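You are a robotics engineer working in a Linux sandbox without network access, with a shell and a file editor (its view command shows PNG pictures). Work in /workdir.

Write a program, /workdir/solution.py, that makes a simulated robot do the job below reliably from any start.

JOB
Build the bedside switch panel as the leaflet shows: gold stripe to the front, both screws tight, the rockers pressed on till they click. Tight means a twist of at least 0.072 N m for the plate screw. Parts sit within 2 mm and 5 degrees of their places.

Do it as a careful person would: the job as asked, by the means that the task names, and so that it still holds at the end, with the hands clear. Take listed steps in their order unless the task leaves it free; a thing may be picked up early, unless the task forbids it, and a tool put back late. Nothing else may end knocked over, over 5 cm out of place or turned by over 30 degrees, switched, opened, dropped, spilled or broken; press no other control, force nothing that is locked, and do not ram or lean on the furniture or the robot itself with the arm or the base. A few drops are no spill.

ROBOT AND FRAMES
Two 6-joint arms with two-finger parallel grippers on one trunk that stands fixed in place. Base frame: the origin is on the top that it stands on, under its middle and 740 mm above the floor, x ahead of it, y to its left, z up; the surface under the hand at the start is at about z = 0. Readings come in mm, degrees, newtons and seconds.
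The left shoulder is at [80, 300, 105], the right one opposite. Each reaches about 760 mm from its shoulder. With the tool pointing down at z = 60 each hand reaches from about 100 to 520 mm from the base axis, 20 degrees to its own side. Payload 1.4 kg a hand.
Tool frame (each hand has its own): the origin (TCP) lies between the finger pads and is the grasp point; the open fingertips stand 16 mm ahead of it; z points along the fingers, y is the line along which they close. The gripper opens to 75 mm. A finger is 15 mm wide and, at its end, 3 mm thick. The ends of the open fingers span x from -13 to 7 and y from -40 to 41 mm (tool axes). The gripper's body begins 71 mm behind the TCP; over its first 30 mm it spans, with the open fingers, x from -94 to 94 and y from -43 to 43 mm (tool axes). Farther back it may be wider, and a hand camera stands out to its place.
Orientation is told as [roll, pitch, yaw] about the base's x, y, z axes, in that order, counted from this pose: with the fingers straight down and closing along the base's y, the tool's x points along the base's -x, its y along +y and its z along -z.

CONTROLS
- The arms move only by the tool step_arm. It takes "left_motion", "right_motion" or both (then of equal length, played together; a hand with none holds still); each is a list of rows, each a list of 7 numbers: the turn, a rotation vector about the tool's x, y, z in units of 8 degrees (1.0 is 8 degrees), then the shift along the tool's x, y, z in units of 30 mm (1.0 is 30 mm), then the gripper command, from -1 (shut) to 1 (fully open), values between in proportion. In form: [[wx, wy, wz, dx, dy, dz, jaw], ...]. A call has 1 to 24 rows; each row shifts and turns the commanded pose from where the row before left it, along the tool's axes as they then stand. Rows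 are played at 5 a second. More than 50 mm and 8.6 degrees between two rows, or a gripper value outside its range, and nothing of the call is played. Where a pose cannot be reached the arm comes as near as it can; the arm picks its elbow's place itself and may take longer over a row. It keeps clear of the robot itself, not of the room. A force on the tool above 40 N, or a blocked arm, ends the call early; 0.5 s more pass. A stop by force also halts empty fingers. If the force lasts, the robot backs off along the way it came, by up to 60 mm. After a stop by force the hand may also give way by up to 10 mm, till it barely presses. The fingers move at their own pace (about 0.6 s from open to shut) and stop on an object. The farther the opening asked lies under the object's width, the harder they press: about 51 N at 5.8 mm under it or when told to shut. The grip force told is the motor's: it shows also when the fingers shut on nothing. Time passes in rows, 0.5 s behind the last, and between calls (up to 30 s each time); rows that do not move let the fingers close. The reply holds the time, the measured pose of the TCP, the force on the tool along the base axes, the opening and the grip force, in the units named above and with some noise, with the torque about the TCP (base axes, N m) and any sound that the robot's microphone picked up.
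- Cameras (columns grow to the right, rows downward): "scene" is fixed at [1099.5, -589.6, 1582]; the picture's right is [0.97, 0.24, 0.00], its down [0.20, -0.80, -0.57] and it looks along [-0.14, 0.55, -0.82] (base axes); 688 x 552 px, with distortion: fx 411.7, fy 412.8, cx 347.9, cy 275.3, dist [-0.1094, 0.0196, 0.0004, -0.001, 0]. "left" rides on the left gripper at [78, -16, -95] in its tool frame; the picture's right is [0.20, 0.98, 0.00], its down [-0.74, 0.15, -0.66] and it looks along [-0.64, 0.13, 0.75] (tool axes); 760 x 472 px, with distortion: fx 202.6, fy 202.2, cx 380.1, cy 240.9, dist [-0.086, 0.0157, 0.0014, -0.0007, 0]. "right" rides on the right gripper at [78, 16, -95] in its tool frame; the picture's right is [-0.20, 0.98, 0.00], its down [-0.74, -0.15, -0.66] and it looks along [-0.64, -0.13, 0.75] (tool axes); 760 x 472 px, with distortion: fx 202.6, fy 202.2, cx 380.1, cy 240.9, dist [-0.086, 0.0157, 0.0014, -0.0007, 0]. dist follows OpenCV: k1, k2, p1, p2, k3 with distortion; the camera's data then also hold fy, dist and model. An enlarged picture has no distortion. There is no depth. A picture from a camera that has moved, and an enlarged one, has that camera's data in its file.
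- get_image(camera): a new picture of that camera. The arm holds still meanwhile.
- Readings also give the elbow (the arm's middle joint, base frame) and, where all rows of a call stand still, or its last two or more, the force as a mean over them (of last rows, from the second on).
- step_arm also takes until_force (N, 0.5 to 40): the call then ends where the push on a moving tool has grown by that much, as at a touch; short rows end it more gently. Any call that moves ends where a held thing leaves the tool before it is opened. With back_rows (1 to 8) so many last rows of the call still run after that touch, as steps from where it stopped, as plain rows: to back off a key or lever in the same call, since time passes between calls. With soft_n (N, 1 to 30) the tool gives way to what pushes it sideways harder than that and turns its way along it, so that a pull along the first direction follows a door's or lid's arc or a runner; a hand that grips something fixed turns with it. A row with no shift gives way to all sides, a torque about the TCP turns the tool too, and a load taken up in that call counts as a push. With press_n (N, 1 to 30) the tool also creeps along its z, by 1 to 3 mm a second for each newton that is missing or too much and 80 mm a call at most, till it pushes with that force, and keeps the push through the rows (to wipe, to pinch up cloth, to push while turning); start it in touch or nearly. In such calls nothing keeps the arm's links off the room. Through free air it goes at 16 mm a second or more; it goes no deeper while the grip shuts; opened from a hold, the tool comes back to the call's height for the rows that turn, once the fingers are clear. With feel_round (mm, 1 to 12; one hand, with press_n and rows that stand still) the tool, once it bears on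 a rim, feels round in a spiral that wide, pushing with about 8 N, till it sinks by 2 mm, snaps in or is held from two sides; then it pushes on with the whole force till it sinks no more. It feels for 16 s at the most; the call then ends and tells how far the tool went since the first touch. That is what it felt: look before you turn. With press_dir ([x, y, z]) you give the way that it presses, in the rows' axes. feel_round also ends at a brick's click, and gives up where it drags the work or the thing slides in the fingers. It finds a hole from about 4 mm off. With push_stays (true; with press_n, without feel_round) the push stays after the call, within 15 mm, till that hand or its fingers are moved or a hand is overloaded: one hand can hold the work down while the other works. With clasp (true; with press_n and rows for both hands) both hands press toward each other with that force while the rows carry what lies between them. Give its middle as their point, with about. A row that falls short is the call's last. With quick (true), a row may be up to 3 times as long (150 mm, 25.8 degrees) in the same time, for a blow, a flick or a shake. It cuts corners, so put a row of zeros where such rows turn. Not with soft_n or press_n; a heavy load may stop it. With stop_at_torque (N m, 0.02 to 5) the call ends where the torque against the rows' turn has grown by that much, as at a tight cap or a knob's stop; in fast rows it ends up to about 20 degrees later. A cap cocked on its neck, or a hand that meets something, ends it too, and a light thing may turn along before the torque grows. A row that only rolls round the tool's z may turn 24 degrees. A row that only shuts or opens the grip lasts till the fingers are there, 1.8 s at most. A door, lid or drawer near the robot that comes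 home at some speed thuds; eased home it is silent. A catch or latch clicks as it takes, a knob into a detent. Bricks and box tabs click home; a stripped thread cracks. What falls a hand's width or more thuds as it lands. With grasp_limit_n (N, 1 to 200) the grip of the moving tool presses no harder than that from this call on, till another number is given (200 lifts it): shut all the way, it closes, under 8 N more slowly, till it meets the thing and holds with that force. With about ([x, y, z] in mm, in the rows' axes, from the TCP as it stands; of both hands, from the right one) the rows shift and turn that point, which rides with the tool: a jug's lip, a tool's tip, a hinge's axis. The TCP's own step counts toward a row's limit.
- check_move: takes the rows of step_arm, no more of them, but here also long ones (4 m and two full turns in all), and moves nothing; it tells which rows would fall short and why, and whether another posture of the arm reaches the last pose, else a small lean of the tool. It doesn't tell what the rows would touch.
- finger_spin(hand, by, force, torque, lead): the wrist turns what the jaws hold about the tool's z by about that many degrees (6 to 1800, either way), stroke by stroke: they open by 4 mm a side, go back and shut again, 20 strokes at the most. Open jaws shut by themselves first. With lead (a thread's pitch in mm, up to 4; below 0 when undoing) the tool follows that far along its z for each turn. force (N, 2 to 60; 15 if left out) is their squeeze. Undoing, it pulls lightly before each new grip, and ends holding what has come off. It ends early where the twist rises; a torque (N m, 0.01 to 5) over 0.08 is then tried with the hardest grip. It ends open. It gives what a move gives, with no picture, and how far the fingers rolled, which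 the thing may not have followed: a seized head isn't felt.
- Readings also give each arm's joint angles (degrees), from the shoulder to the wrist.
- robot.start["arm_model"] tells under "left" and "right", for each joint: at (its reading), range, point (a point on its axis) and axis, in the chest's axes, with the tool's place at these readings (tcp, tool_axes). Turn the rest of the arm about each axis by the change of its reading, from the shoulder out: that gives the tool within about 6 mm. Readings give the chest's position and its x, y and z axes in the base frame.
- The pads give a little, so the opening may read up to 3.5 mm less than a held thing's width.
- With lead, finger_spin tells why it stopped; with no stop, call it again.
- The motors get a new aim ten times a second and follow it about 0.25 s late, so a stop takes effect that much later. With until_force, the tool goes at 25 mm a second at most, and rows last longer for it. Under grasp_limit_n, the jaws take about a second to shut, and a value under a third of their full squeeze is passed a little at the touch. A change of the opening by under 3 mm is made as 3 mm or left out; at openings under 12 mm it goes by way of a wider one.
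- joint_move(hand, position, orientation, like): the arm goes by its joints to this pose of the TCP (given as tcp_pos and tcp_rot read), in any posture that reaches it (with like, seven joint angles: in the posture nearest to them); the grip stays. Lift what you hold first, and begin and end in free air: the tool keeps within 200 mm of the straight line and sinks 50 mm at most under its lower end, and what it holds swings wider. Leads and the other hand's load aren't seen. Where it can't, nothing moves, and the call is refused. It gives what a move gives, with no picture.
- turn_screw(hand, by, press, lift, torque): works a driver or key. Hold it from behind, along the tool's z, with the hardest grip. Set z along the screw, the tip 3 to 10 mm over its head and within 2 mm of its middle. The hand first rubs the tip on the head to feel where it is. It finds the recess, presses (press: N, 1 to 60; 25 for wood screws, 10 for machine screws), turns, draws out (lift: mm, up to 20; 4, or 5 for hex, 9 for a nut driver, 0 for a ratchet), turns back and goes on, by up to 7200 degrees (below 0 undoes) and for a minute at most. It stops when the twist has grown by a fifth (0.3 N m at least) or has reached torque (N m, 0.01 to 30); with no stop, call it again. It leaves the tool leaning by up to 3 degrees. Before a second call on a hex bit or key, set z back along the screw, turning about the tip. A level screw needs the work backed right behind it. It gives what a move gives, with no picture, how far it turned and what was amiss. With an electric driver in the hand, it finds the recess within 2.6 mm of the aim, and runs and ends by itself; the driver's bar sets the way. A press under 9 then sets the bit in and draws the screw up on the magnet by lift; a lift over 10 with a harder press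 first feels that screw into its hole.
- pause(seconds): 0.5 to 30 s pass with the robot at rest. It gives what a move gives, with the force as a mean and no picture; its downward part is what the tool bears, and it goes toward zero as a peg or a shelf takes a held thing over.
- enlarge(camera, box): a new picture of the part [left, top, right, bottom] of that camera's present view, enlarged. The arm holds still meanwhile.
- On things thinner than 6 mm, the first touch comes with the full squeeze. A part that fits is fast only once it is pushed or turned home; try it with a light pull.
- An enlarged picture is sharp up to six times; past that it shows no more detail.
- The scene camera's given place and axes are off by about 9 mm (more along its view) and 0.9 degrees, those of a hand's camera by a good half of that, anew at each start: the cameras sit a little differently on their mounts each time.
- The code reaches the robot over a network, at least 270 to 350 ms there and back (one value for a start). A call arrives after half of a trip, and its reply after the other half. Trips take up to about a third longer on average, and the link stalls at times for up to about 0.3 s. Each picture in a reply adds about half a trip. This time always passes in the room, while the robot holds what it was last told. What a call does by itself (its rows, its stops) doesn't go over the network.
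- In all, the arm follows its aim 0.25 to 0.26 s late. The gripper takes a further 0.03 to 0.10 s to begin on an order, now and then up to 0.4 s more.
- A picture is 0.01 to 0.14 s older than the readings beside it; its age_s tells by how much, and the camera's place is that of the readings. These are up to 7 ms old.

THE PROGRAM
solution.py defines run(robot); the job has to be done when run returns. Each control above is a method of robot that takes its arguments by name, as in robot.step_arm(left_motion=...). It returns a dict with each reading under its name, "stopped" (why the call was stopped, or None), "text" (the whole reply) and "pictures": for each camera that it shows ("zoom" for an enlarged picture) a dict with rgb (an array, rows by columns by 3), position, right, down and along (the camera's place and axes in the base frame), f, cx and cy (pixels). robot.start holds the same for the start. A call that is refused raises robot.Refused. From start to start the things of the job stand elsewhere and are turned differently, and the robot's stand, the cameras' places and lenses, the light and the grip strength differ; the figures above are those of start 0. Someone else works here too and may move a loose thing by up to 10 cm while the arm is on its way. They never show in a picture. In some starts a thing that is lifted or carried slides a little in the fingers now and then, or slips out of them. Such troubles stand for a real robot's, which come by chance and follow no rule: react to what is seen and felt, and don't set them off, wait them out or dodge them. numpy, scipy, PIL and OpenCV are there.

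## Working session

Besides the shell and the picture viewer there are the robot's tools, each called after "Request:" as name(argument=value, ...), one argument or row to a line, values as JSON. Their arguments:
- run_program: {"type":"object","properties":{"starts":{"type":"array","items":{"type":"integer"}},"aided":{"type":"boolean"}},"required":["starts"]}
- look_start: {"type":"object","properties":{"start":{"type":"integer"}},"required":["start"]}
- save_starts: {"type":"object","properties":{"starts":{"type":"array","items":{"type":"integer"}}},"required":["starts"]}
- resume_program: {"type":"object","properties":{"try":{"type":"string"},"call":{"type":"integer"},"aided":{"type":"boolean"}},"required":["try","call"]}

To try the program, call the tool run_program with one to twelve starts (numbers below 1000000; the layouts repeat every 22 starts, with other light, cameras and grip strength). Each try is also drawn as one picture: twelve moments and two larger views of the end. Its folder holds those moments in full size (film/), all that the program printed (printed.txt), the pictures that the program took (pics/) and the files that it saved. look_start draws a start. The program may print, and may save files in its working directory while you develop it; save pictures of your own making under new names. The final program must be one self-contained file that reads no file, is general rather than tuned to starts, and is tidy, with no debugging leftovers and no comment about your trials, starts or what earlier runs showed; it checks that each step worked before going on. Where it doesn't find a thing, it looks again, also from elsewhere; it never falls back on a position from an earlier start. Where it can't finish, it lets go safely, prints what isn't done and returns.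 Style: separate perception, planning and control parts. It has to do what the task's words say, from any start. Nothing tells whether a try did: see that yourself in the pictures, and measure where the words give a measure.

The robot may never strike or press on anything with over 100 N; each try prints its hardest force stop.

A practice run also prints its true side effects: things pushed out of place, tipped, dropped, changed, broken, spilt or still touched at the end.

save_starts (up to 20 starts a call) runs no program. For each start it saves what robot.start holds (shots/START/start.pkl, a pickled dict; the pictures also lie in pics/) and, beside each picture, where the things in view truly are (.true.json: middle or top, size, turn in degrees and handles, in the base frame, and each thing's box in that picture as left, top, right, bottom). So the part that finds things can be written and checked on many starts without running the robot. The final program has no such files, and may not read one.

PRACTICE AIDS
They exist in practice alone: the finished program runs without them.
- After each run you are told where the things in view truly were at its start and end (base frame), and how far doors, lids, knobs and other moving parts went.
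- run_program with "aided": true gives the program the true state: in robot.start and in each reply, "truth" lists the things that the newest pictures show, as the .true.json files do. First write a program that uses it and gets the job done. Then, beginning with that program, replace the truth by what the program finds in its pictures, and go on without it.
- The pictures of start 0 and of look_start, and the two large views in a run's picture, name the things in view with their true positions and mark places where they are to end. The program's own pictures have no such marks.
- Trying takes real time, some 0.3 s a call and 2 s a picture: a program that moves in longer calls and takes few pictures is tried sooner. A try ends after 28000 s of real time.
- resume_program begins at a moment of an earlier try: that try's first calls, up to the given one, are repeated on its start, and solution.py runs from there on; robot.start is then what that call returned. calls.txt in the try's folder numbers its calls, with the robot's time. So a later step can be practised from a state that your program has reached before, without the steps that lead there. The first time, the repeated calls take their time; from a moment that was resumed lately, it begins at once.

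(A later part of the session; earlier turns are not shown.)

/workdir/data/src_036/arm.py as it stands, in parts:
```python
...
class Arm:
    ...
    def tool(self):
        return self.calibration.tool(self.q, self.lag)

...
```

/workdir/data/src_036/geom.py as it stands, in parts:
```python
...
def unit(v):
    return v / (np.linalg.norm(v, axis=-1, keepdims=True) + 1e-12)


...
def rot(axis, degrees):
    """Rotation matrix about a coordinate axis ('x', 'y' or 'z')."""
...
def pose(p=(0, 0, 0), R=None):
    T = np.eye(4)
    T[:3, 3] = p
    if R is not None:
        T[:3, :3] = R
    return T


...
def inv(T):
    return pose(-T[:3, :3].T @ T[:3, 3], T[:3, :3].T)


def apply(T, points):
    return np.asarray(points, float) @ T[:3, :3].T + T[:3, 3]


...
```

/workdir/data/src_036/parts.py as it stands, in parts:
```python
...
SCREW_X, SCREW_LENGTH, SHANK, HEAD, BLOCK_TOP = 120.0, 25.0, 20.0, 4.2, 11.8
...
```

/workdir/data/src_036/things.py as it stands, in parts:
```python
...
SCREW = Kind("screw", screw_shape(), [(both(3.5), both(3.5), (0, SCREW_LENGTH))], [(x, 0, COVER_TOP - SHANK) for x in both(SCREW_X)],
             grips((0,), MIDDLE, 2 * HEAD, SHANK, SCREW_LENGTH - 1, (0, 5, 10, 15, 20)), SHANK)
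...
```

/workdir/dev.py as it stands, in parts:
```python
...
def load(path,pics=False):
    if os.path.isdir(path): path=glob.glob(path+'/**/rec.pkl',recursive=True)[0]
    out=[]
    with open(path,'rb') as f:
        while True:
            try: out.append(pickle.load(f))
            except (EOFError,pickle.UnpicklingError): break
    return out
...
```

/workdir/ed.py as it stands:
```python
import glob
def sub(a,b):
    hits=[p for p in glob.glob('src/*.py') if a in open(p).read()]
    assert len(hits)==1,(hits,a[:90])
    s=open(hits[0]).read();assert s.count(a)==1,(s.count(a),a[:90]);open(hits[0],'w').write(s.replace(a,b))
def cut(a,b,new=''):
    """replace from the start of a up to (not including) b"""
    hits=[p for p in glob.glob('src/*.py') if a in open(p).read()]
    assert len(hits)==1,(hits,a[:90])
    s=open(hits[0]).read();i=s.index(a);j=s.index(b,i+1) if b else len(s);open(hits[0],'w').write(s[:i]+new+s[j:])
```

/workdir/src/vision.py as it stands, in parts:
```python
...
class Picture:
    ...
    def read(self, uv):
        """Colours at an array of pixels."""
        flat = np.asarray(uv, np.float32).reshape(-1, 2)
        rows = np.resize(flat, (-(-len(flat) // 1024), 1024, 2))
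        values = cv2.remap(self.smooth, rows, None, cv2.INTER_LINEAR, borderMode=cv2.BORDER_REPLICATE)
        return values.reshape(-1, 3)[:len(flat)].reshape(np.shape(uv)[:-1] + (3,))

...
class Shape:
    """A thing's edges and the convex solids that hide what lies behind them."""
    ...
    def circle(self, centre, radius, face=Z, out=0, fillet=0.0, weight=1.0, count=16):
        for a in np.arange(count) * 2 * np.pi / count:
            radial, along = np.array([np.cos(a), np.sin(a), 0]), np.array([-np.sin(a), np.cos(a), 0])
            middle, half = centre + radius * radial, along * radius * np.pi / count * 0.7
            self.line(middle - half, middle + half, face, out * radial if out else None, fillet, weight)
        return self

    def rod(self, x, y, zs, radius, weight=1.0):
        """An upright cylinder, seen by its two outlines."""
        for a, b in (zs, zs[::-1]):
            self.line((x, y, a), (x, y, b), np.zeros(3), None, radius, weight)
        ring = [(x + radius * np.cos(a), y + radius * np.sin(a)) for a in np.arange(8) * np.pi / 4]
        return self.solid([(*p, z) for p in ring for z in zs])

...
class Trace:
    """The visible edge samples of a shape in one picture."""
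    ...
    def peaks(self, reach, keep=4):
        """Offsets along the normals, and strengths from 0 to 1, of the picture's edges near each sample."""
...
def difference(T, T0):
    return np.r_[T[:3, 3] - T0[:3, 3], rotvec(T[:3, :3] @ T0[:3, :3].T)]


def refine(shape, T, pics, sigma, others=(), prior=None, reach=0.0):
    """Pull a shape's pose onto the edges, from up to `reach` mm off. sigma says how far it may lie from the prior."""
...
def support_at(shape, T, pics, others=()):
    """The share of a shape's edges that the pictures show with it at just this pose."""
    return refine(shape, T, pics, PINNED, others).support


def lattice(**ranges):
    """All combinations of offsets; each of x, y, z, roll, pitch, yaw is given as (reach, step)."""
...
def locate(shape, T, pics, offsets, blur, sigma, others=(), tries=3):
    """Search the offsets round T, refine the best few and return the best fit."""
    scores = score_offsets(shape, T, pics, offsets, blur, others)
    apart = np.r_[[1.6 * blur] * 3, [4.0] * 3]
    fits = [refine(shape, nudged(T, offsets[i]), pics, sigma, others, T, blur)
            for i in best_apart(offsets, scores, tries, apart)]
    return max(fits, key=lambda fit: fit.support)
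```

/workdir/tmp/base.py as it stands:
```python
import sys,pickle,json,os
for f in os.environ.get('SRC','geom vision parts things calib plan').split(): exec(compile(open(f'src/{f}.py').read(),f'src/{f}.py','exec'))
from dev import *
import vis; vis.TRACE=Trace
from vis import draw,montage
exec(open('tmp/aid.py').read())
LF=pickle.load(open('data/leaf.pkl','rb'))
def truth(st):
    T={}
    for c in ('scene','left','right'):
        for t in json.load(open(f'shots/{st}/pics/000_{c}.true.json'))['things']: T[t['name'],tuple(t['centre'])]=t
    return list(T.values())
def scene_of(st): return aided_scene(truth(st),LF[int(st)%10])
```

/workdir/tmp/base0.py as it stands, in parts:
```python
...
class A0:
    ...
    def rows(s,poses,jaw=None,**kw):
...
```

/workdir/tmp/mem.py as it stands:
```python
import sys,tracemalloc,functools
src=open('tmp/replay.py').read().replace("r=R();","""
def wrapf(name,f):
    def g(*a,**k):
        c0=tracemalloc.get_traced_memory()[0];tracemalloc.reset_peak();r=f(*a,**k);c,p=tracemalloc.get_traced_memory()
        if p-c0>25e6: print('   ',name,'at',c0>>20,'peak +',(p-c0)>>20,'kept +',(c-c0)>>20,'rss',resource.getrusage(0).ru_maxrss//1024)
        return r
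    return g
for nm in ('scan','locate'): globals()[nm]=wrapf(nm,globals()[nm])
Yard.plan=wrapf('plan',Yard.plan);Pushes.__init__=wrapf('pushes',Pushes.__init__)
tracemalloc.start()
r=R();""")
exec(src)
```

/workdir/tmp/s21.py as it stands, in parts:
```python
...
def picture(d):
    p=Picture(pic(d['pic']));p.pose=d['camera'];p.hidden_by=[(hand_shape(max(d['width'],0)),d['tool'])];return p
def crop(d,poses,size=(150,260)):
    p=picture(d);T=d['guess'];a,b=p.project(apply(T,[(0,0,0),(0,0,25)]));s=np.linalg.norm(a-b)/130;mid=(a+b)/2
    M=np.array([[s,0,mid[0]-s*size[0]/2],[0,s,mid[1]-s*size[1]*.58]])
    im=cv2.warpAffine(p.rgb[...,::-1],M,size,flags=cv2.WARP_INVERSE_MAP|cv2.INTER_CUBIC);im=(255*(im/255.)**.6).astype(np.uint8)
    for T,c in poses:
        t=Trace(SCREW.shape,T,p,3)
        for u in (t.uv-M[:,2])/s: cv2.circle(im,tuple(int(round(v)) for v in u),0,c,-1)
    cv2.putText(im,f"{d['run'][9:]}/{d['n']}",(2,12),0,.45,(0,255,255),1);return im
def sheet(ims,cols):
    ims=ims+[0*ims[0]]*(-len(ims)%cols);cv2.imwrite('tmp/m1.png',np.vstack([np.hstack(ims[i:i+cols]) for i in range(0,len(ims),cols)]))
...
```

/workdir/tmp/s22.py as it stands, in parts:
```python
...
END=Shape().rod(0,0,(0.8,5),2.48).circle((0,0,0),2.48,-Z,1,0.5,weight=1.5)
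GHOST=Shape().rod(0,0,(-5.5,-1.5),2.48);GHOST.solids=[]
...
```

```bash
cd /workdir && cat src/things.py | sed -n 1,200p; cat tmp/s20.py tmp/s22.py tmp/s23.py
```

```text
# ======================================================================================
# The kinds of parts, the ways to hold them, and what is known of the table
# ======================================================================================


class Grip:
    """A way to hold a thing. The fingers close along its y (turn 0 or 180) or along its x (90 or 270) and
    lean about that line; their lowest corner is at `floor`, and the pads' middle over `centre`."""

    PAD = np.array([(x, 0, z) for z in np.arange(15.7, -9, -0.5) for x in np.arange(6, 0.815 * z - 20.3, -0.5)])

    def __init__(self, turn, lean, centre, width, floor, top):
        self.turn, self.lean, self.centre, self.width = turn, lean, np.array(centre, float), width
        R = rot("z", turn) @ rot("y", -lean) @ DOWN
        pad = self.PAD @ R.T
        rise = floor - pad[:, 2].min()
        touch = pad[pad[:, 2] + rise <= top].mean(0)
        self.pose = pose((centre[0] - touch[0], centre[1] - touch[1], rise), R)
        self.cost = abs(lean) + (lean / 10) ** 2 + abs(centre[0]) / 8

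    def squared(self, held):
        """A thing's pose in the tool's frame once the closing pads have squared and centred it."""
        at = (*self.centre, self.pose[2, 3] - 12)
        R = from_rotvec(np.degrees(np.cross(held[:3, :3] @ self.pose[:3, 1], Y))) @ held[:3, :3]
        return pose(apply(held, at) * (1, 0, 1) - R @ at, R)


def grips(turns, centres, width, floor, top, leans=range(-25, 56, 5)):
    return [Grip(t, a, c, width, floor, top) for t in turns for c in centres for a in leans]


ACROSS_Y, ACROSS_X, MIDDLE = (0, 180), (90, 270), [(0, 0)]


class Kind:
    """A sort of part: its edges, the blocks that it fills, its places in the box and the ways to hold it.

    It meets its opening `entry` above its seat and may be let go `drop` above it. `plug` is half the size of the
    foot that goes into the opening, or of the cavity that goes over a boss if the part is hollow."""

    def __init__(self, name, shape, blocks, seats, ways, entry=0.0, symmetric=False, drop=0.0, plug=None, hollow=False):
        self.name, self.shape, self.blocks, self.grips = name, shape, blocks, ways
        self.seats = [pose(p) for p in seats]
        self.turns = (0, 180) if symmetric else (0,)
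        self.entry, self.drop, self.plug, self.hollow = entry, drop, plug, hollow
        self.low, self.high = np.min(blocks, (0, 2)), np.max(blocks, (0, 2))
        self.corners = np.array(list(itertools.product(*zip(self.low, self.high))))
        self.skin = np.array([p for xs, ys, zs in blocks for y in ys for p in spread((xs[0], y, zs[0]), (xs[1], y, zs[0]), 20)])

    def corners_out(self, *margins):
        return self.corners + np.sign(self.corners - self.corners.mean(0)) * margins

    def dipped(self, side):
        """The pose in which the plug's corner on this side hangs low, just clear of the corner that it is to meet."""
        if not side.any():
            return np.eye(4)
        corner = side * (*self.plug, 0)
        dips, aside = ((0.7, 0.7), 1.2) if self.hollow else ((0.9, 1.1), -0.7)
        about_y, about_x = np.degrees(np.divide(dips, self.plug)) * side[:2]
        return pose(corner + aside * side, rot("y", about_y) @ rot("x", -about_x)) @ pose(-corner)


def both(half):
    return -half, half


def frame_blocks(outer, inner, zs):
    (x, y), (u, v) = outer, inner
    return [(both(x), (-y, -v), zs), (both(x), (v, y), zs), ((-x, -u), both(y), zs), ((u, x), both(y), zs)]


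def module_kind(name, shape, half, slots, symmetric, extra=()):
    blocks = [(both(half), both(28), (0, FLANGE + 2)), (both(half), both(23.5), (0, MODULE_TOP)), *extra]
    ways = grips(ACROSS_Y, MIDDLE, 47, FLANGE + 5, MODULE_TOP) + grips(ACROSS_X, MIDDLE, 2 * half, FLANGE + 5, MODULE_TOP)
    return Kind(name, shape, blocks, [(x, 0, GRID_TOP - FLANGE) for x in slots], ways, FLANGE, symmetric, 9.0, (half - 1.15, 20.3))


TRAY, LEAFLET = tray_shape(), leaflet_shape()
BOX = Kind("box", box_shape(), frame_blocks(BOX_SIZE[:2] / 2, BOX_SIZE[:2] / 2 - WALL, (0, BOX_SIZE[2]))
           + [(both(134), both(52), (0, FLOOR)), ((-134, -104), both(30), (0, LEDGE)), ((104, 134), both(30), (0, LEDGE))], [],
           grips(ACROSS_Y, [(x, y) for x in range(-99, 100, 33) for y in both(50.6)], WALL, 24, 47, range(0, 41, 10)))
TERMINAL = Kind("terminal block", terminal_shape(), [(both(26), both(10), (0, 20))], [(0, 0, FLOOR)],
                grips(ACROSS_Y, MIDDLE, 20, 11, 20) + grips(ACROSS_X, MIDDLE, 52, 11, 20), 4.6, symmetric=True, plug=(26, 10))
GRID = Kind("grid frame", grid_shape(), frame_blocks((128, 30), (98.75, 20.5), (0, 5)), [(0, 0, LEDGE)],
            grips(ACROSS_Y, [(x, 0) for x in (0, -40, 40)], 60, -2, 5)
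            + grips(ACROSS_X, [(x, 0) for x in (0, -25, 25, -50, 50)], 2.5, -1.5, 5), 7.2)
SWITCH = module_kind("switch module", switch_shape(), 12.2, SLOTS[:5], True, [(both(5), both(8), (0, 30.4))])
JACK = module_kind("telephone jack module", jack_shape(), 12.2, SLOTS[5:6], False)
SOCKET = module_kind("socket module", socket_shape(), 24.7, SLOTS[6:], True)
COVER = Kind("cover plate", cover_shape(), frame_blocks(BOX_SIZE[:2] / 2, (100.75, 24.25), (0, 8)), [(0, 0, BOX_SIZE[2])],
             grips(ACROSS_Y, [(x, y) for x in (0, -40, 40) for y in both(38.4)], 28.3, 3.5, 8, range(-10, 21, 5)), 8.5, drop=7.0)
SCREW = Kind("screw", screw_shape(), [(both(3.5), both(3.5), (0, SCREW_LENGTH))], [(x, 0, COVER_TOP - SHANK) for x in both(SCREW_X)],
             grips((0,), MIDDLE, 2 * HEAD, SHANK, SCREW_LENGTH - 1, (0, 5, 10, 15, 20)), SHANK)
BLOCK = Kind("screw block", block_shape(), [(both(36), both(11), (0, BLOCK_TOP))], [], [], symmetric=True)
DRIVER = Kind("screwdriver", driver_shape(), [(both(17), both(17), (0, 44)), (both(15), both(15), (0, 135))], [], [], symmetric=True)
ROCKER = Kind("switch rocker", rocker_shape(), [(both(11), both(22), (0, 11))], [(x, 0, GRID_TOP - FLANGE + MODULE_TOP) for x in SLOTS[:5]],
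              grips(ACROSS_Y, MIDDLE, 44, 4, 11) + grips(ACROSS_X, MIDDLE, 22, 5, 11), 4.2, symmetric=True,
              plug=(5.3, 7.8), hollow=True)


def edge_grip(side):
    """The tool's pose, in the leaflet's frame, that pinches its left (1) or right (-1) edge from above and beside."""
    return LEANING @ pose((206 * side, 110, -3), rot("z", -59 * side) @ rot("x", 90) @ rot("z", 90 + 90 * side))


BIN = (150, 340), (75, 375), (0, 80)  # the corner beside the left tray, in that tray's frame


class Thing:
    """A part: its pose in the base frame while it is loose, or its seat in the box's frame once it is in."""

    def __init__(self, kind, T):
        self.kind, self.pose, self.seat = kind, T, None
        self.front_known = len(kind.turns) > 1


class Scene:
    """What is known of the table."""

    GIVES = (-5, -2, 0, 3, 6, 10)

    def __init__(self):
        self.box, self.leaflet, self.trays, self.things = None, None, {}, []
        self.racked, self.give = list(BLOCK_HOLES), self.GIVES[0]

    def renew(self, kinds, found):
        """Replace the loose things of these kinds by those just found; a block keeps its ends apart."""
        for old, new in itertools.product(self.loose(BLOCK), found):
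            if new.kind is BLOCK:
                new.pose = flat_pose(*new.pose[:3, 3], yaw_of(old.pose) + wrap(yaw_of(new.pose) - yaw_of(old.pose), 180))
        missing = {BLOCK, DRIVER} - {thing.kind for thing in found}
        self.things = [t for t in self.things if t.seat is not None or t.kind not in kinds or t.kind in missing] + found

    def surroundings(self, without=None):
        """Everything but the box and what is in it; the leaflet counts as smaller by `give`."""
        board = both(210 - self.give), (0, 297 - self.give), (-6 - abs(self.give), -self.give)
        found = Obstacles().add(self.leaflet @ LEANING, *board)
        for T in self.trays.values():
            for block in frame_blocks(TRAY_HALF, TRAY_HALF - 3, (0, TRAY_RIM)) + [(*map(both, TRAY_HALF), (0, TRAY_FLOOR))]:
                found.add(T, *block)
        if "left" in self.trays:
            found.add(self.trays["left"], *BIN)
        for block, hole in itertools.product(self.loose(BLOCK), self.racked):
            if hole is not without:
                found.add(block.pose @ pose(hole), *SCREW.blocks[0])
        for thing in self.things:
            if thing.seat is None and thing is not without:
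                for block in thing.kind.blocks:
                    found.add(thing.pose, *block)
        return found

    def fitted(self, without):
        return [(BOX, np.eye(4))] + [(t.kind, t.seat) for t in self.things if t.seat is not None and t is not without]

    def assembly(self, without=None):
        """The box and what is in it, in the box's frame."""
        found = Obstacles()
        for kind, T in self.fitted(without):
            for block in kind.blocks:
                found.add(T, *block)
        return found

    def assembly_shape(self, without=None, only=None):
        """The shape of the box and what is in it, with the edges of all kinds or of `only` one."""
        shape = Shape()
        for kind, T in self.fitted(without):
            shape.add(kind.shape, T, float(only in (None, kind)))
        return shape

    def level_at(self, p):
        on_tray = any((np.abs(apply(inv(T), p)[:2]) < TRAY_HALF).all() for T in self.trays.values())
        return TRAY_FLOOR * on_tray

    def behind_leaflet(self, p):
        x, y, _ = apply(inv(self.leaflet), p)
        return abs(x) < 215 and y > -8

    def loose(self, kind):
        return [thing for thing in self.things if thing.kind is kind and thing.seat is None]

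    def holds(self, kind):
        return [thing for thing in self.things if thing.kind is kind and thing.seat is not None]

    def seated_at(self, seat):
        return next((thing for thing in self.things if thing.seat is seat), None)

    def obstacles(self, without=None):
        return self.surroundings(without).joined(self.assembly(without), self.box)
import sys,os,glob
os.environ['SRC']='geom vision parts things calib'
exec(open('tmp/base.py').read())
D=[]
for run in sorted(glob.glob('runs/03[4-9]_*')):
    L=load(run);P={x[0]:x for x in L if x[3].get('pictures')};items=[]
    for n,name,kw,r,_ in L:
        if name=='note:screwpick': items=[]
        if name=='note:held' and kw['kind']=='screw':
            d=dict(run=run[5:],n=n,pic=list(P[n][3]['pictures'].values())[0],first=not items,good=None,**kw);items.append(d);D.append(d)
        if name=='note:insert' and kw['kind']=='screw' and kw['short']==0: items[-1]['good']=True
pickle.dump(D,open('data/heldscrews.pkl','wb'));print(len(D),sum(d['first'] for d in D),sum(bool(d['good']) for d in D))
exec(open('tmp/s21.py').read().split("if __name__")[0])
def sw(held,a):
    head=pose(apply(held,(SHANK+2)*Z));return head@pose(R=rot('y',a))@inv(head)@held
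# reference: items whose guess was never falsely swung
ok=[];bad=False
for d in D:
    if d['first']: bad=False
    if not bad: ok.append(d)
    if np.abs(difference(d['fit'],d['guess'])[3:]).max()>2: bad=True
print(len(ok))
END=Shape().rod(0,0,(0.8,5),2.48).circle((0,0,0),2.48,-Z,1,0.5,weight=1.5)
GHOST=Shape().rod(0,0,(-5.5,-1.5),2.48);GHOST.solids=[]
class S: pass
if __name__=='__main__':
  for d in ok[::2]:
    p=picture(d);tool=d['tool'];held=inv(tool)@d['guess']
    firm=locate(SCREW.shape,tool@held,[p],lattice(x=(2,.5),y=(2,.5)),.5,[2,2,.03,.05,.05,.05])
    row=[];r2=[]
    for a in range(-18,19,3):
        f=refine(SCREW.shape,tool@sw(inv(tool)@firm.pose,a),[p],[.3,.3,.1,.7,.7,.05])
        row.append(f.amount*(f.support-.35)/firm.amount);r2.append(support_at(END,f.pose,[p])-support_at(GHOST,f.pose,[p]))
    print(d['run'][9:],d['n'],f'{firm.support:.2f}',' '.join(f'{100*v:3.0f}' for v in row),'|',' '.join(f'{100*v:3.0f}' for v in r2))
exec(open("tmp/s22.py").read().split("\nif __name__")[0])
import time
ims=[];out={a:[] for a in (0,-12,-5,5,12)};t0=time.time()
for d in ok:
    p=picture(d);tool=d['tool'];held=inv(tool)@d['guess'];s=S();s.pictures=[p]
    f0=spot_held_screw(s,tool,held);v=twist(inv(held)@inv(tool)@f0.pose);w=(inv(tool)@f0.pose-held)[:3,3]
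    if d['first'] or len(ims)<0: ims.append(crop(d,[(f0.pose,(0,255,0))]))
    sg=np.linalg.norm(v[3:])
    if sg>1.5: print(d['run'][9:],d['n'],w.round(1),sg.round(1),round(f0.support,2))
    for a in (-12,-5,5,12):
        f=spot_held_screw(s,tool,sw(inv(tool)@f0.pose,a));out[a].append(np.linalg.norm((f.pose-f0.pose)[:3,3]))
for a in (-12,-5,5,12): print(a,np.percentile(out[a],[50,80,90,100]).round(1))
print((time.time()-t0)/len(ok)/5);sheet(ims,10)
```

```bash
cd /workdir && (UPTO=14 timeout 550 ./py tmp/mem.py 036_start72 solution.py 2>&1 | tail -20); cat src/devlog.py; grep -n "def spot_held_screw" -A32 src/calib.py; grep -n "def screw_shape" -A12 src/parts.py; cat tmp/s21.py
```

```text
    locate at 32 peak + 46 kept + 16 rss 253
    locate at 50 peak + 34 kept + 4 rss 260
    locate at 57 peak + 33 kept + 4 rss 269
    locate at 62 peak + 34 kept + 4 rss 273
    scan at 66 peak + 52 kept + 4 rss 297
    locate at 70 peak + 42 kept + 12 rss 297
    locate at 82 peak + 34 kept + 4 rss 297
    scan at 86 peak + 34 kept + 0 rss 299
    scan at 86 peak + 35 kept + 0 rss 307
    scan at 86 peak + 31 kept + 0 rss 307
    scan at 86 peak + 32 kept + 0 rss 307
    scan at 86 peak + 29 kept + 0 rss 307
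    scan at 87 peak + 38 kept + 0 rss 307
    scan at 87 peak + 34 kept + 0 rss 307
    scan at 87 peak + 35 kept + 0 rss 307
    scan at 87 peak + 31 kept + 0 rss 307
    scan at 87 peak + 32 kept + 0 rss 307
    scan at 87 peak + 29 kept + 0 rss 307
13 step_arm 19.6s 307 MB
end 15 307 MB

import pickle as _pickle, os as _os, sys, time
class Rec:
    """dev: wraps the robot and records all replies"""
    def __init__(self, robot):
        self._r = robot; self.start = robot.start; self.Refused = robot.Refused; self.n = 0
        self._f = open('rec.pkl', 'wb'); self._save('start', {}, robot.start)
    def _save(self, name, kw, r):
        d = dict(r)
        if d.get('pictures'):
            d['pictures'] = {c: {k: (cv2.imencode('.png', v, [cv2.IMWRITE_PNG_COMPRESSION, 1])[1] if k == 'rgb' else v) for k, v in p.items()} for c, p in d['pictures'].items()}
        _pickle.dump((self.n, name, kw, d, time.time()), self._f); self._f.flush()
    def note(self, what, /, **kw):
        _pickle.dump((self.n, 'note:' + what, kw, {}, time.time()), self._f); self._f.flush()
    def __getattr__(self, name):
        def call(**kw):
            self.n += 1
            if self.n > 1500: print('CAP'); raise KeyboardInterrupt
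            r = self._last = getattr(self._r, name)(**kw)
            self._save(name, kw, r)
            return r
        return call
class _P(_pickle.Pickler):
    def persistent_id(self,o):
        if isinstance(o,Rec): return ('robot',)
        if isinstance(o,Kind): return ('kind',[k for k,v in globals().items() if v is o and k.isupper()][0])
        if isinstance(o,Grip):
            for k,v in globals().items():
                if isinstance(v,Kind) and k.isupper() and o in v.grips: return ('grip',k,v.grips.index(o))
        if isinstance(o,type) and globals().get(o.__name__) is o: return ('class',o.__name__)
def checkpoint(robot,*state):
    with open(f'ck_{robot.n}.pkl','wb') as f: _P(f).dump(state)
def restore(robot,data):
    import io
    class U(_pickle.Unpickler):
        def persistent_load(self,p):
            return robot if p[0]=='robot' else globals()[p[1]].grips[p[2]] if p[0]=='grip' else globals()[p[1]]
    return U(io.BytesIO(data)).load()

def where(e):
    import traceback
    if not isinstance(e,Trouble): print('BUG',repr(e)[:200],[(f.name,f.lineno) for f in traceback.extract_tb(e.__traceback__)[-4:]])
171:def spot_held_screw(shot, tool, held):
172-    """Fit a screw whose head is between the fingers. How far it has swung round the pads shows by where its shank ends."""
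173-    pics, end, beyond = shot.pictures, screw_end_shape(), Shape().rod(0, 0, (-5.5, -1.5), 2.48)
174-    firm = locate(SCREW.shape, tool @ held, pics, lattice(x=(2, 0.5), y=(2, 0.5)), 0.5, [2, 2, 0.03, 0.05, 0.05, 0.05])
175-    head = pose(apply(firm.pose, (SHANK + 2) * Z), tool[:3, :3])
176-    swung = [refine(SCREW.shape, head @ pose(R=rot("y", angle)) @ inv(head) @ firm.pose, pics, [0.3, 0.3, 0.1, 0.7, 0.7, 0.05])
177-             for angle in range(-24, 25, 2)]
178-
179-    def merit(fit):
180-        swing = np.linalg.norm(difference(fit.pose, firm.pose)[3:])
181-        return support_at(end, fit.pose, pics) - support_at(beyond, fit.pose, pics) - min(0.025 * swing, 0.14)
182-
183-    return max([firm] + swung, key=merit)
96:def screw_shape():
97-    s = screw_end_shape(SHANK - 1).rod(0, 0, (SHANK + 0.3, SCREW_LENGTH - 1.2), HEAD, weight=2)
98-    return s.circle((0, 0, SHANK), HEAD, -Z, 1).circle((0, 0, SCREW_LENGTH), HEAD, Z, 1, fillet=1.35, count=24)
99-
100-
101-def block_shape():
102-    s = Shape().block((-36, 36), (-11, 11), (0, BLOCK_TOP), fillet=0.6, corner=2, foot=0.4)
103-    for x, y, _ in BLOCK_HOLES:
104-        s.circle((x, y, BLOCK_TOP), 2.9, out=-1)
105-    return s
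106-
107-
108-def driver_shape():
import sys,os
os.environ['SRC']='geom vision parts things calib'
exec(open('tmp/base.py').read())
D=pickle.load(open('data/heldscrews.pkl','rb'))
def picture(d):
    p=Picture(pic(d['pic']));p.pose=d['camera'];p.hidden_by=[(hand_shape(max(d['width'],0)),d['tool'])];return p
def crop(d,poses,size=(150,260)):
    p=picture(d);T=d['guess'];a,b=p.project(apply(T,[(0,0,0),(0,0,25)]));s=np.linalg.norm(a-b)/130;mid=(a+b)/2
    M=np.array([[s,0,mid[0]-s*size[0]/2],[0,s,mid[1]-s*size[1]*.58]])
    im=cv2.warpAffine(p.rgb[...,::-1],M,size,flags=cv2.WARP_INVERSE_MAP|cv2.INTER_CUBIC);im=(255*(im/255.)**.6).astype(np.uint8)
    for T,c in poses:
        t=Trace(SCREW.shape,T,p,3)
        for u in (t.uv-M[:,2])/s: cv2.circle(im,tuple(int(round(v)) for v in u),0,c,-1)
    cv2.putText(im,f"{d['run'][9:]}/{d['n']}",(2,12),0,.45,(0,255,255),1);return im
def sheet(ims,cols):
    ims=ims+[0*ims[0]]*(-len(ims)%cols);cv2.imwrite('tmp/m1.png',np.vstack([np.hstack(ims[i:i+cols]) for i in range(0,len(ims),cols)]))
if __name__=='__main__':
    S=[d for d in D if d['first']]+[d for d in D if d['run'].endswith('55') and d['n'] in (517,532,534,543,552)]
    sheet([crop(d,[(d['fit'],(0,255,0))]) for d in S],10)
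```

```bash
cd /workdir && ./py tmp/s20.py && ./py tmp/a1.py 036_start78 470 600 2>&1 | cut -c1-200 | head -60; grep -n "def screw_end_shape" -A6 src/parts.py
```

```text
233 39 37
471 sight screw  1.5 0.6 1.4 -0.1 -0.1 -0.2 | 0.60 180
471 sight screw -0.2 0.3 -0.0 -0.0 0.0 0.0 | 0.54 39
476 held screw 4.4 -8.5 1.9 -21.1 -11.6 0.3 | 0.56 39
479 seat screw -1.4 -2.5 1.5 -0.1 -0.0 -0.2 | 0.77 300
484 seat screw 0.6 -0.1 -0.4 -0.1 -0.1 0.2 | 0.76 300
484 held screw -2.7 -8.8 1.6 -21.1 8.2 0.3 | 0.57 57
487 seat screw 0.3 -0.9 0.5 0.2 -0.2 -0.0 | 0.85 270
487 held screw -0.3 1.1 -0.0 -0.0 -0.0 0.0 | 0.60 67
487 insert -1 -2.4 -9.4 25.6 > -3.2 -8.7 21.0 > 0.0 0.2 -0.4 > -3.3 -7.9 20.2
496 seat screw 0.5 0.4 -0.2 0.2 0.0 0.1 | 0.85 289
496 held screw 1.7 5.6 0.8 14.8 -5.9 -0.1 | 0.65 43
499 seat screw -0.2 0.8 -0.4 -0.1 -0.0 -0.0 | 0.80 298
499 held screw 1.6 6.5 1.1 17.2 -6.3 0.0 | 0.71 25
499 insert -1 2.8 4.3 27.6 > 1.1 1.1 19.6 > 0.0 0.0 -0.1 > 3.7 6.4 21.1
508 seat screw -1.4 0.4 0.4 -0.0 0.1 -0.2 | 0.78 294
508 held screw 2.9 5.5 0.8 14.5 -5.9 -0.1 | 0.56 26
517 insert -2 4.0 4.9 25.9 > 1.2 -0.2 16.2 > -1.0 -3.7 12.2 > -2.0 1.0 12.0 > -2.5 0.4 11.8 > 0.7 1.6 12.1
522 seat screw -0.7 -0.4 0.1 0.1 0.2 0.0 | 0.76 266
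522 held screw -0.6 2.3 0.1 3.7 -1.5 -0.1 | 0.40 63
530 insert -2 2.3 2.7 23.3 > -2.9 0.4 13.4 > -2.6 -2.0 10.3 > 2.2 -0.3 10.5 > 2.0 0.1 10.4 > 0.6 0.4 10.5
535 seat screw -0.1 0.4 -0.2 0.1 0.1 -0.1 | 0.77 282
535 held screw 0.2 0.7 0.0 1.9 -0.7 -0.0 | 0.41 65
543 insert -2 1.3 1.7 21.9 > -1.3 0.4 14.2 > -1.2 -1.0 9.8 > 1.9 -0.1 9.7 > 1.5 -0.2 9.5 > -0.8 0.8 9.7
548 seat screw 0.0 -0.2 0.3 0.1 0.1 0.0 | 0.77 278
548 held screw -1.5 -7.1 1.9 -22.3 8.6 0.2 | 0.30 33
556 insert -2 0.6 1.5 22.9 > -0.9 0.5 17.1 > -1.4 -0.1 9.5 > -1.7 -1.6 9.1 > 0.3 -1.2 8.8 > 0.3 -2.0 8.9
563 seat screw 0.6 -0.5 0.1 -0.0 -0.2 0.1 | 0.74 274
563 held screw 0.7 0.2 0.0 -0.0 -0.0 -0.0 | 0.45 57
571 insert -2 0.7 2.1 23.7 > -0.1 1.7 16.2 > -0.4 0.0 8.5 > -0.1 1.0 8.6 > -0.6 -0.1 8.3 > 0.5 0.8 8.6
580 seat screw 0.2 0.0 -0.1 -0.0 -0.2 -0.0 | 0.75 264
580 held screw 2.6 3.2 0.1 5.7 -2.0 -0.1 | 0.39 36
588 insert -2 1.6 3.2 25.1 > 0.9 0.8 13.5 > 1.5 0.8 7.7 > 0.3 0.4 7.9 > 0.7 1.1 7.6 > 0.7 1.4 7.6
595 seat screw -0.1 0.4 0.0 -0.0 -0.1 -0.3 | 0.79 258
595 held screw 0.1 2.1 0.0 0.1 0.1 0.0 | 0.38 38
92:def screw_end_shape(length=5):
93-    return Shape().rod(0, 0, (1, length), 2.48).circle((0, 0, 0), 2.48, -Z, 1, 0.5, weight=1.5)
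94-
95-
96-def screw_shape():
97-    s = screw_end_shape(SHANK - 1).rod(0, 0, (SHANK + 0.3, SCREW_LENGTH - 1.2), HEAD, weight=2)
98-    return s.circle((0, 0, SHANK), HEAD, -Z, 1).circle((0, 0, SCREW_LENGTH), HEAD, Z, 1, fillet=1.35, count=24)
```

```bash
cd /workdir && cat > tmp/s24.py <<'EOF'
exec(open('tmp/s21.py').read().split("if __name__")[0])
S=[d for d in D if d['run'].endswith('78')]
print([d['n'] for d in S])
for d in S:
    R=d['fit'][:3,2];g=d['guess'][:3,2]
    print(d['n'],d['first'],np.round(np.degrees(np.arccos(g[2])),1),np.round(np.degrees(np.arccos(R[2])),1),round(d['support'],2),round(d['amount']),(inv(d['tool'])@d['fit'])[:3,3].round(1),d['width'])
sheet([crop(d,[(d['fit'],(0,255,0))]) for d in S[:20]],10)
EOF
./py tmp/s24.py
```

```text
[476, 484, 487, 496, 499, 508, 522, 535, 548, 563, 580, 595, 608, 621, 637, 658, 660, 667, 669, 674, 676, 683, 698, 711, 724, 741]
476 True 0.7 23.9 0.56 39 [-9.5 -0.4 31.3] 7.8
484 False 0.1 22.7 0.57 57 [-0.4 -0.9 33.6] 7.8
487 False 2.1 2.1 0.6 67 [-1.6 -0.2 34. ] 7.8
496 False 0.2 15.9 0.65 43 [-7.5  0.2 33. ] 7.8
499 False 0.6 18.4 0.71 25 [-13.5   1.   30. ] 7.8
508 False 0.2 15.6 0.56 26 [-18.1   0.2  25.7] 7.8
522 False 0.2 4.0 0.4 63 [-19.2   1.6  24.2] 7.8
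535 False 0.4 1.9 0.41 65 [-19.6   1.6  23.6] 7.8
548 False 0.4 23.9 0.3 33 [-14.2   0.6  28.6] 7.8
563 False 0.1 0.1 0.45 57 [-19.8   1.   23.3] 7.8
580 False 0.1 5.9 0.39 36 [-21.8  -0.3  19.9] 7.8
595 False 6.8 6.7 0.38 38 [-22.6   0.3  18.1] 7.8
608 False 6.7 7.3 0.36 60 [-23.4   1.5  16.1] 7.8
621 False 15.7 19.0 0.34 39 [-22.2  -0.6  19.5] 7.8
637 False 0.9 16.1 0.51 25 [-18.1  -0.7  24.3] 7.8
658 False 0.3 2.0 0.53 34 [-11.3  -2.1  30.5] 7.8
660 False 0.5 17.5 0.21 20 [-16.6  -2.5  26.5] 7.8
667 False 0.5 8.1 0.61 41 [-9.5 -2.3 30.3] 7.8
669 False 1.2 3.0 0.61 37 [-8.  -2.9 31.7] 7.8
674 False 0.4 2.4 0.48 46 [-7.  -3.8 31.9] 7.8
676 False 0.8 19.7 0.59 20 [-14.2  -3.1  30.1] 7.8
683 False 0.4 11.9 0.53 20 [-17.1  -2.8  27.9] 7.8
698 False 0.1 1.9 0.58 22 [-16.7  -2.3  28.3] 7.8
711 False 0.3 2.3 0.66 28 [-15.5  -1.   29.3] 7.8
724 False 0.0 8.2 0.57 28 [-17.4  -0.4  27.5] 7.8
741 False 0.5 4.3 0.48 29 [-18.8   0.2  25.9] 7.8
```

View /workdir/tmp/m1.png

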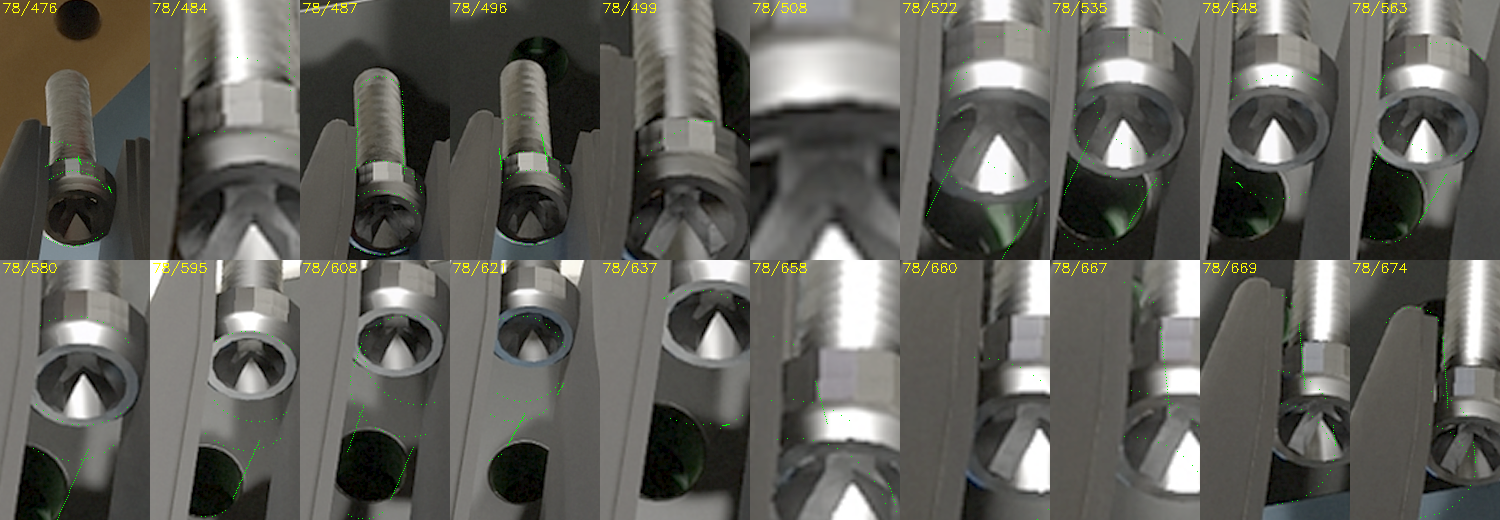

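```bash
cd /workdir && cat > tmp/s25.py <<'EOF'
exec(open("tmp/s22.py").read().split("\nif __name__")[0])
SIDES=Shape().rod(0,0,(1,SHANK-1),2.48);SIDES.solids=SCREW.shape.solids
CAP=Shape().circle((0,0,0),2.48,-Z,1,0.5);CAP.solids=SCREW.shape.solids
BEY=Shape().rod(0,0,(-6.5,-1.5),2.48);BEY.solids=SCREW.shape.solids
def sums(shape,T,p):
    t=Trace(shape,T,p,2.0)
    if not len(t.uv): return 0,0
    scale=p.focal[0]/np.linalg.norm(T[:3,3]-p.pose[:3,3]);fin=max(1,.17*scale)
    o,s=t.peaks(int(2.5*fin)+1);hit=(s*np.exp(-.5*(o/(1.2*fin))**2)).max(1)
    return hit.mean(),len(hit)
F=[]
for d in ok:
    p=picture(d);tool=d['tool'];held=inv(tool)@d['guess']
    firm=locate(SCREW.shape,tool@held,[p],lattice(x=(2,.5),y=(2,.5)),.5,[2,2,.03,.05,.05,.05])
    head=pose(apply(firm.pose,(SHANK+2)*Z),tool[:3,:3]);rows=[]
    for a in range(-30,31,2):
        f=refine(SCREW.shape,head@pose(R=rot('y',a))@inv(head)@firm.pose,[p],[.3,.3,.1,.7,.7,.05]) if a else firm
        T=f.pose;view=unit(T[:3,3]-p.pose[:3,3]);sine=np.linalg.norm(np.cross(view,T[:3,2]))
        rows.append((a,sine,f.support,f.amount,*sums(SIDES,T,p),*sums(CAP,T,p),*sums(BEY,T,p),support_at(END,T,[p]),support_at(GHOST,T,[p])))
    F.append((d['run'][9:],d['n'],d['first'],np.array(rows)))
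pickle.dump(F,open('data/screwfeat.pkl','wb'))
for r,n,first,R in F:
    if (r,n) in (('78',476),('72',F[0][1])) or n==F[5][1]: 
        print(r,n);print(np.round(R[::2],2))
EOF
time ./py tmp/s25.py
```

```text
97
44 482
[[-30.     0.14   0.58  21.27   0.     0.     0.48   8.     0.77  20.     0.19   0.76]
 [-26.     0.19   0.54  27.41   0.5   34.     0.43  10.     0.08  16.     0.52   0.11]
 [-22.     0.24   0.59  40.8    0.72  61.     0.47  12.     0.35  32.     0.62   0.39]
 [-18.     0.3    0.48  44.81   0.41  78.     0.42  12.     0.17  32.     0.29   0.18]
 [-14.     0.36   0.58  50.82   0.61  89.     0.56  12.     0.2   32.     0.53   0.2 ]
 [-10.     0.41   0.59  53.84   0.64  96.     0.47  12.     0.19  32.     0.46   0.17]
 [ -6.     0.47   0.64  56.01   0.73 102.     0.47  14.     0.34  32.     0.55   0.35]
 [ -2.     0.51   0.7   55.79   0.83 107.     0.38  14.     0.32  34.     0.59   0.38]
 [  2.     0.56   0.75  58.82   0.88 113.     0.36  14.     0.09  34.     0.65   0.1 ]
 [  6.     0.62   0.76  61.86   0.86 117.     0.26  14.     0.14  34.     0.52   0.18]
 [ 10.     0.66   0.68  62.16   0.78 119.     0.17  14.     0.1   34.     0.28   0.11]
 [ 14.     0.71   0.6   67.19   0.7  122.     0.12  14.     0.11  34.     0.13   0.09]
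 [ 18.     0.75   0.53  68.25   0.61 127.     0.14  14.     0.07  34.     0.14   0.08]
 [ 22.     0.79   0.48  70.31   0.53 129.     0.08  14.     0.08  34.     0.11   0.09]
 [ 26.     0.83   0.4   71.37   0.48 131.     0.04  14.     0.06  34.     0.1    0.07]
 [ 30.     0.86   0.37  71.43   0.44 134.     0.08  14.     0.07  36.     0.07   0.08]]
61 482
[[-30.     0.12   0.57  42.75   0.     0.     0.53   9.     0.57   2.     0.36   0.47]
 [-26.     0.18   0.56  35.25   0.36  40.     0.45  14.     0.44  23.     0.42   0.42]
 [-22.     0.24   0.51  53.75   0.47  82.     0.32  18.     0.43  33.     0.43   0.47]
 [-18.     0.29   0.61  61.75   0.6  106.     0.38  18.     0.24  46.     0.43   0.27]
 [-14.     0.35   0.66  68.75   0.7  121.     0.39  18.     0.46  46.     0.54   0.47]
 [-10.     0.4    0.67  71.75   0.72 134.     0.34  18.     0.69  46.     0.62   0.69]
 [ -6.     0.46   0.67  76.25   0.73 144.     0.42  21.     0.67  46.     0.62   0.69]
 [ -2.     0.51   0.72  79.25   0.79 152.     0.43  21.     0.33  46.     0.65   0.39]
 [  2.     0.56   0.75  82.25   0.8  158.     0.46  21.     0.1   46.     0.68   0.06]
 [  6.     0.61   0.66  83.5    0.77 163.     0.08  21.     0.08  48.     0.39   0.1 ]
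 [ 10.     0.66   0.56  88.5    0.63 169.     0.06  21.     0.09  48.     0.18   0.08]
 [ 14.     0.7    0.48  89.5    0.52 173.     0.06  21.     0.16  48.     0.12   0.15]
 [ 18.     0.74   0.47  90.5    0.46 177.     0.22  21.     0.14  48.     0.16   0.13]
 [ 22.     0.78   0.41  91.25   0.43 181.     0.14  21.     0.13  48.     0.1    0.11]
 [ 26.     0.82   0.37  93.25   0.41 186.     0.07  21.     0.13  50.     0.07   0.12]
 [ 30.     0.86   0.35  93.25   0.39 188.     0.09  21.     0.12  50.     0.11   0.11]]
78 476
[[-30.     0.13   0.61  26.     0.     0.     0.28   3.     0.03  10.     0.06   0.05]
 [-26.     0.17   0.56  34.25   0.8   10.     0.33  10.     0.24  23.     0.63   0.31]
 [-22.     0.22   0.47  33.75   0.28  37.     0.27  12.     0.36  23.     0.35   0.44]
 [-18.     0.28   0.58  54.25   0.54  94.     0.39  17.     0.37  23.     0.4    0.38]
 [-14.     0.33   0.65  66.75   0.68 120.     0.38  18.     0.63  38.     0.55   0.62]
 [-10.     0.39   0.7   70.75   0.75 132.     0.45  18.     0.55  46.     0.63   0.54]
 [ -6.     0.44   0.69  73.75   0.76 142.     0.41  18.     0.61  46.     0.53   0.62]
 [ -2.     0.5    0.62  78.5    0.68 151.     0.35  21.     0.21  46.     0.42   0.26]
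 [  2.     0.54   0.53  82.5    0.56 157.     0.23  21.     0.05  46.     0.24   0.07]
 [  6.     0.59   0.39  94.25   0.49 161.     0.01  21.     0.01  48.     0.11   0.  ]
 [ 10.     0.64   0.36  97.5    0.43 167.     0.    21.     0.17  48.     0.07   0.08]
 [ 14.     0.69   0.35  99.5    0.38 171.     0.2   21.     0.16  48.     0.15   0.18]
 [ 18.     0.73   0.3  101.5    0.34 175.     0.05  21.     0.1   48.     0.05   0.05]
 [ 22.     0.77   0.29 102.5    0.31 181.     0.04  21.     0.07  48.     0.04   0.08]
 [ 26.     0.81   0.29 103.5    0.29 183.     0.04  21.     0.04  50.     0.04   0.05]
 [ 30.     0.85   0.26 104.5    0.27 188.     0.1   21.     0.03  50.     0.07   0.03]]
real	0m49.446s
user	0m49.311s
sys	0m0.332s
```

```bash
cd /workdir && cat > tmp/s26.py <<'EOF'
import pickle,numpy as np,itertools
F=pickle.load(open('data/screwfeat.pkl','rb'))
def ev(m):
    e=[];mar=[]
    for r,n,first,R in F:
        v=m(R);e.append(R[v.argmax(),0]);near=np.abs(R[:,0])<=4;mar.append(v[near].max()-v[np.abs(R[:,0])>=8].max())
    e=np.abs(e);return (e>4).sum(),(e>8).sum(),np.percentile(mar,[0,3,10,50]).round(2)
print('old',ev(lambda R:R[:,10]-R[:,11]))
for th,a,b,c in itertools.product((.2,.35),(1,2),(0,.5,1),(.5,1)):
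    def m(R):
        n0=R[15,5];return (a*(R[:,4]-th)*R[:,5]/n0+b*R[:,6]-c*R[:,8])/(a+b+c)*2-9*(R[:,1]<.25)
    print(th,a,b,c,ev(m))
for th,a,b in itertools.product((.2,.35),(.5,1,2),(1,)):
    def m(R):
        return (a*(R[:,2]-th)*R[:,3]/R[15,3]+b*(R[:,10]-R[:,11]))/(a+b)*1.5-9*(R[:,1]<.25)
    print('whole',th,a,b,ev(m))
for a in (0,1,2):
    def m(R):
        return (a*(R[:,2])+(R[:,10]-R[:,11]))/(a+1)*1.5-9*(R[:,1]<.3)
    print('supp',a,ev(m))
EOF
./py tmp/s26.py
```

```text
old (np.int64(4), np.int64(3), array([-0.22,  0.02,  0.07,  0.25]))
0.2 1 0 0.5 (np.int64(19), np.int64(0), array([-0.05, -0.04,  0.  ,  0.08]))
0.2 1 0 1 (np.int64(26), np.int64(2), array([-0.07, -0.05, -0.02,  0.05]))
0.2 1 0.5 0.5 (np.int64(2), np.int64(1), array([-0.05,  0.1 ,  0.16,  0.27]))
0.2 1 0.5 1 (np.int64(3), np.int64(1), array([-0.05,  0.07,  0.1 ,  0.22]))
0.2 1 1 0.5 (np.int64(0), np.int64(0), array([0.  , 0.12, 0.22, 0.39]))
0.2 1 1 1 (np.int64(1), np.int64(1), array([-0.01,  0.13,  0.2 ,  0.33]))
0.2 2 0 0.5 (np.int64(17), np.int64(0), array([-0.06, -0.05,  0.01,  0.1 ]))
0.2 2 0 1 (np.int64(19), np.int64(0), array([-0.05, -0.04,  0.  ,  0.08]))
0.2 2 0.5 0.5 (np.int64(4), np.int64(1), array([-0.09,  0.03,  0.08,  0.19]))
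0.2 2 0.5 1 (np.int64(7), np.int64(1), array([-0.08,  0.01,  0.06,  0.17]))
0.2 2 1 0.5 (np.int64(2), np.int64(1), array([-0.05,  0.08,  0.15,  0.32]))
0.2 2 1 1 (np.int64(2), np.int64(1), array([-0.05,  0.1 ,  0.16,  0.27]))
0.35 1 0 0.5 (np.int64(19), np.int64(0), array([-0.05, -0.04,  0.01,  0.08]))
0.35 1 0 1 (np.int64(25), np.int64(2), array([-0.07, -0.04, -0.01,  0.06]))
0.35 1 0.5 0.5 (np.int64(2), np.int64(1), array([-0.03,  0.1 ,  0.15,  0.27]))
0.35 1 0.5 1 (np.int64(3), np.int64(1), array([-0.04,  0.06,  0.1 ,  0.21]))
0.35 1 1 0.5 (np.int64(0), np.int64(0), array([0.01, 0.1 , 0.21, 0.39]))
0.35 1 1 1 (np.int64(0), np.int64(0), array([0.  , 0.14, 0.18, 0.33]))
0.35 2 0 0.5 (np.int64(16), np.int64(0), array([-0.06, -0.04,  0.02,  0.1 ]))
0.35 2 0 1 (np.int64(19), np.int64(0), array([-0.05, -0.04,  0.01,  0.08]))
0.35 2 0.5 0.5 (np.int64(4), np.int64(1), array([-0.07,  0.04,  0.09,  0.19]))
0.35 2 0.5 1 (np.int64(7), np.int64(1), array([-0.07,  0.03,  0.07,  0.17]))
0.35 2 1 0.5 (np.int64(2), np.int64(1), array([-0.03,  0.09,  0.14,  0.31]))
0.35 2 1 1 (np.int64(2), np.int64(1), array([-0.03,  0.1 ,  0.15,  0.27]))
whole 0.2 0.5 1 (np.int64(1), np.int64(0), array([0.06, 0.12, 0.17, 0.36]))
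whole 0.2 1 1 (np.int64(1), np.int64(0), array([0.06, 0.1 , 0.15, 0.31]))
whole 0.2 2 1 (np.int64(1), np.int64(0), array([0.04, 0.07, 0.11, 0.26]))
whole 0.35 0.5 1 (np.int64(1), np.int64(0), array([0.04, 0.1 , 0.16, 0.35]))
whole 0.35 1 1 (np.int64(1), np.int64(0), array([0.03, 0.09, 0.15, 0.32]))
whole 0.35 2 1 (np.int64(1), np.int64(0), array([0.03, 0.06, 0.11, 0.25]))
supp 0 (np.int64(1), np.int64(0), array([0.04, 0.08, 0.23, 0.45]))
supp 1 (np.int64(1), np.int64(0), array([0.  , 0.06, 0.16, 0.3 ]))
supp 2 (np.int64(1), np.int64(1), array([-0.  ,  0.05,  0.1 ,  0.25]))
```

```bash
cd /workdir && cat > tmp/e2.py <<'EOF'
from ed import *
cut('''    swung = [refine(SCREW.shape, head @ pose(R=rot("y", angle))''','''    return max([firm] + swung, key=merit)''','''    poses = [head @ pose(R=rot("y", angle)) @ inv(head) @ firm.pose for angle in range(-24, 25, 2)]
    end_in_view = [T for T in poses if np.linalg.norm(np.cross(unit((T - pics[0].pose)[:3, 3]), T[:3, 2])) > 0.27]
    swung = [refine(SCREW.shape, T, pics, [0.3, 0.3, 0.1, 0.7, 0.7, 0.05]) for T in end_in_view]

    def merit(fit):
        swing = np.linalg.norm(difference(fit.pose, firm.pose)[3:])
        explained = 0.5 * (fit.support - 0.2) * fit.amount / max(firm.amount, 20)
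        return explained + support_at(end, fit.pose, pics) - support_at(beyond, fit.pose, pics) - min(0.025 * swing, 0.16)

''')
EOF
./py tmp/e2.py && time ./py tmp/s23.py
```

```text
97
45 810 [ 1.8  0.5 -0.1] 3.9 0.71
45 835 [ 0.8 -0.1 -0. ] 2.1 0.71
45 857 [ 0.1  0.1 -0. ] 2.0 0.74
47 1459 [ 1.   1.4 -0. ] 2.0 0.61
48 559 [ 1.   0.4 -0.1] 1.7 0.74
51 453 [ 0.7 -1.5 -0.2] 4.0 0.45
53 697 [ 1.1  0.6 -0. ] 1.9 0.75
53 705 [ 0.6  0.1 -0. ] 1.9 0.77
72 488 [ 0.3 -0.3 -0. ] 2.0 0.61
73 495 [ 0.4 -0.4 -0.1] 2.1 0.73
79 799 [ 0.9  0.5 -0.1] 1.9 0.71
80 500 [ 2.  -1.2 -0. ] 1.9 0.53
82 466 [ 1.   0.3 -0.2] 2.0 0.72
-12 [ 0.2  0.9  4.9 11.8]
-5 [0.2 0.3 0.4 7.7]
5 [0.2 0.3 0.4 2.1]
12 [0.2 0.5 0.8 5.1]
0.2977610155479195
real	2m24.986s
user	2m24.735s
sys	0m0.340s
```

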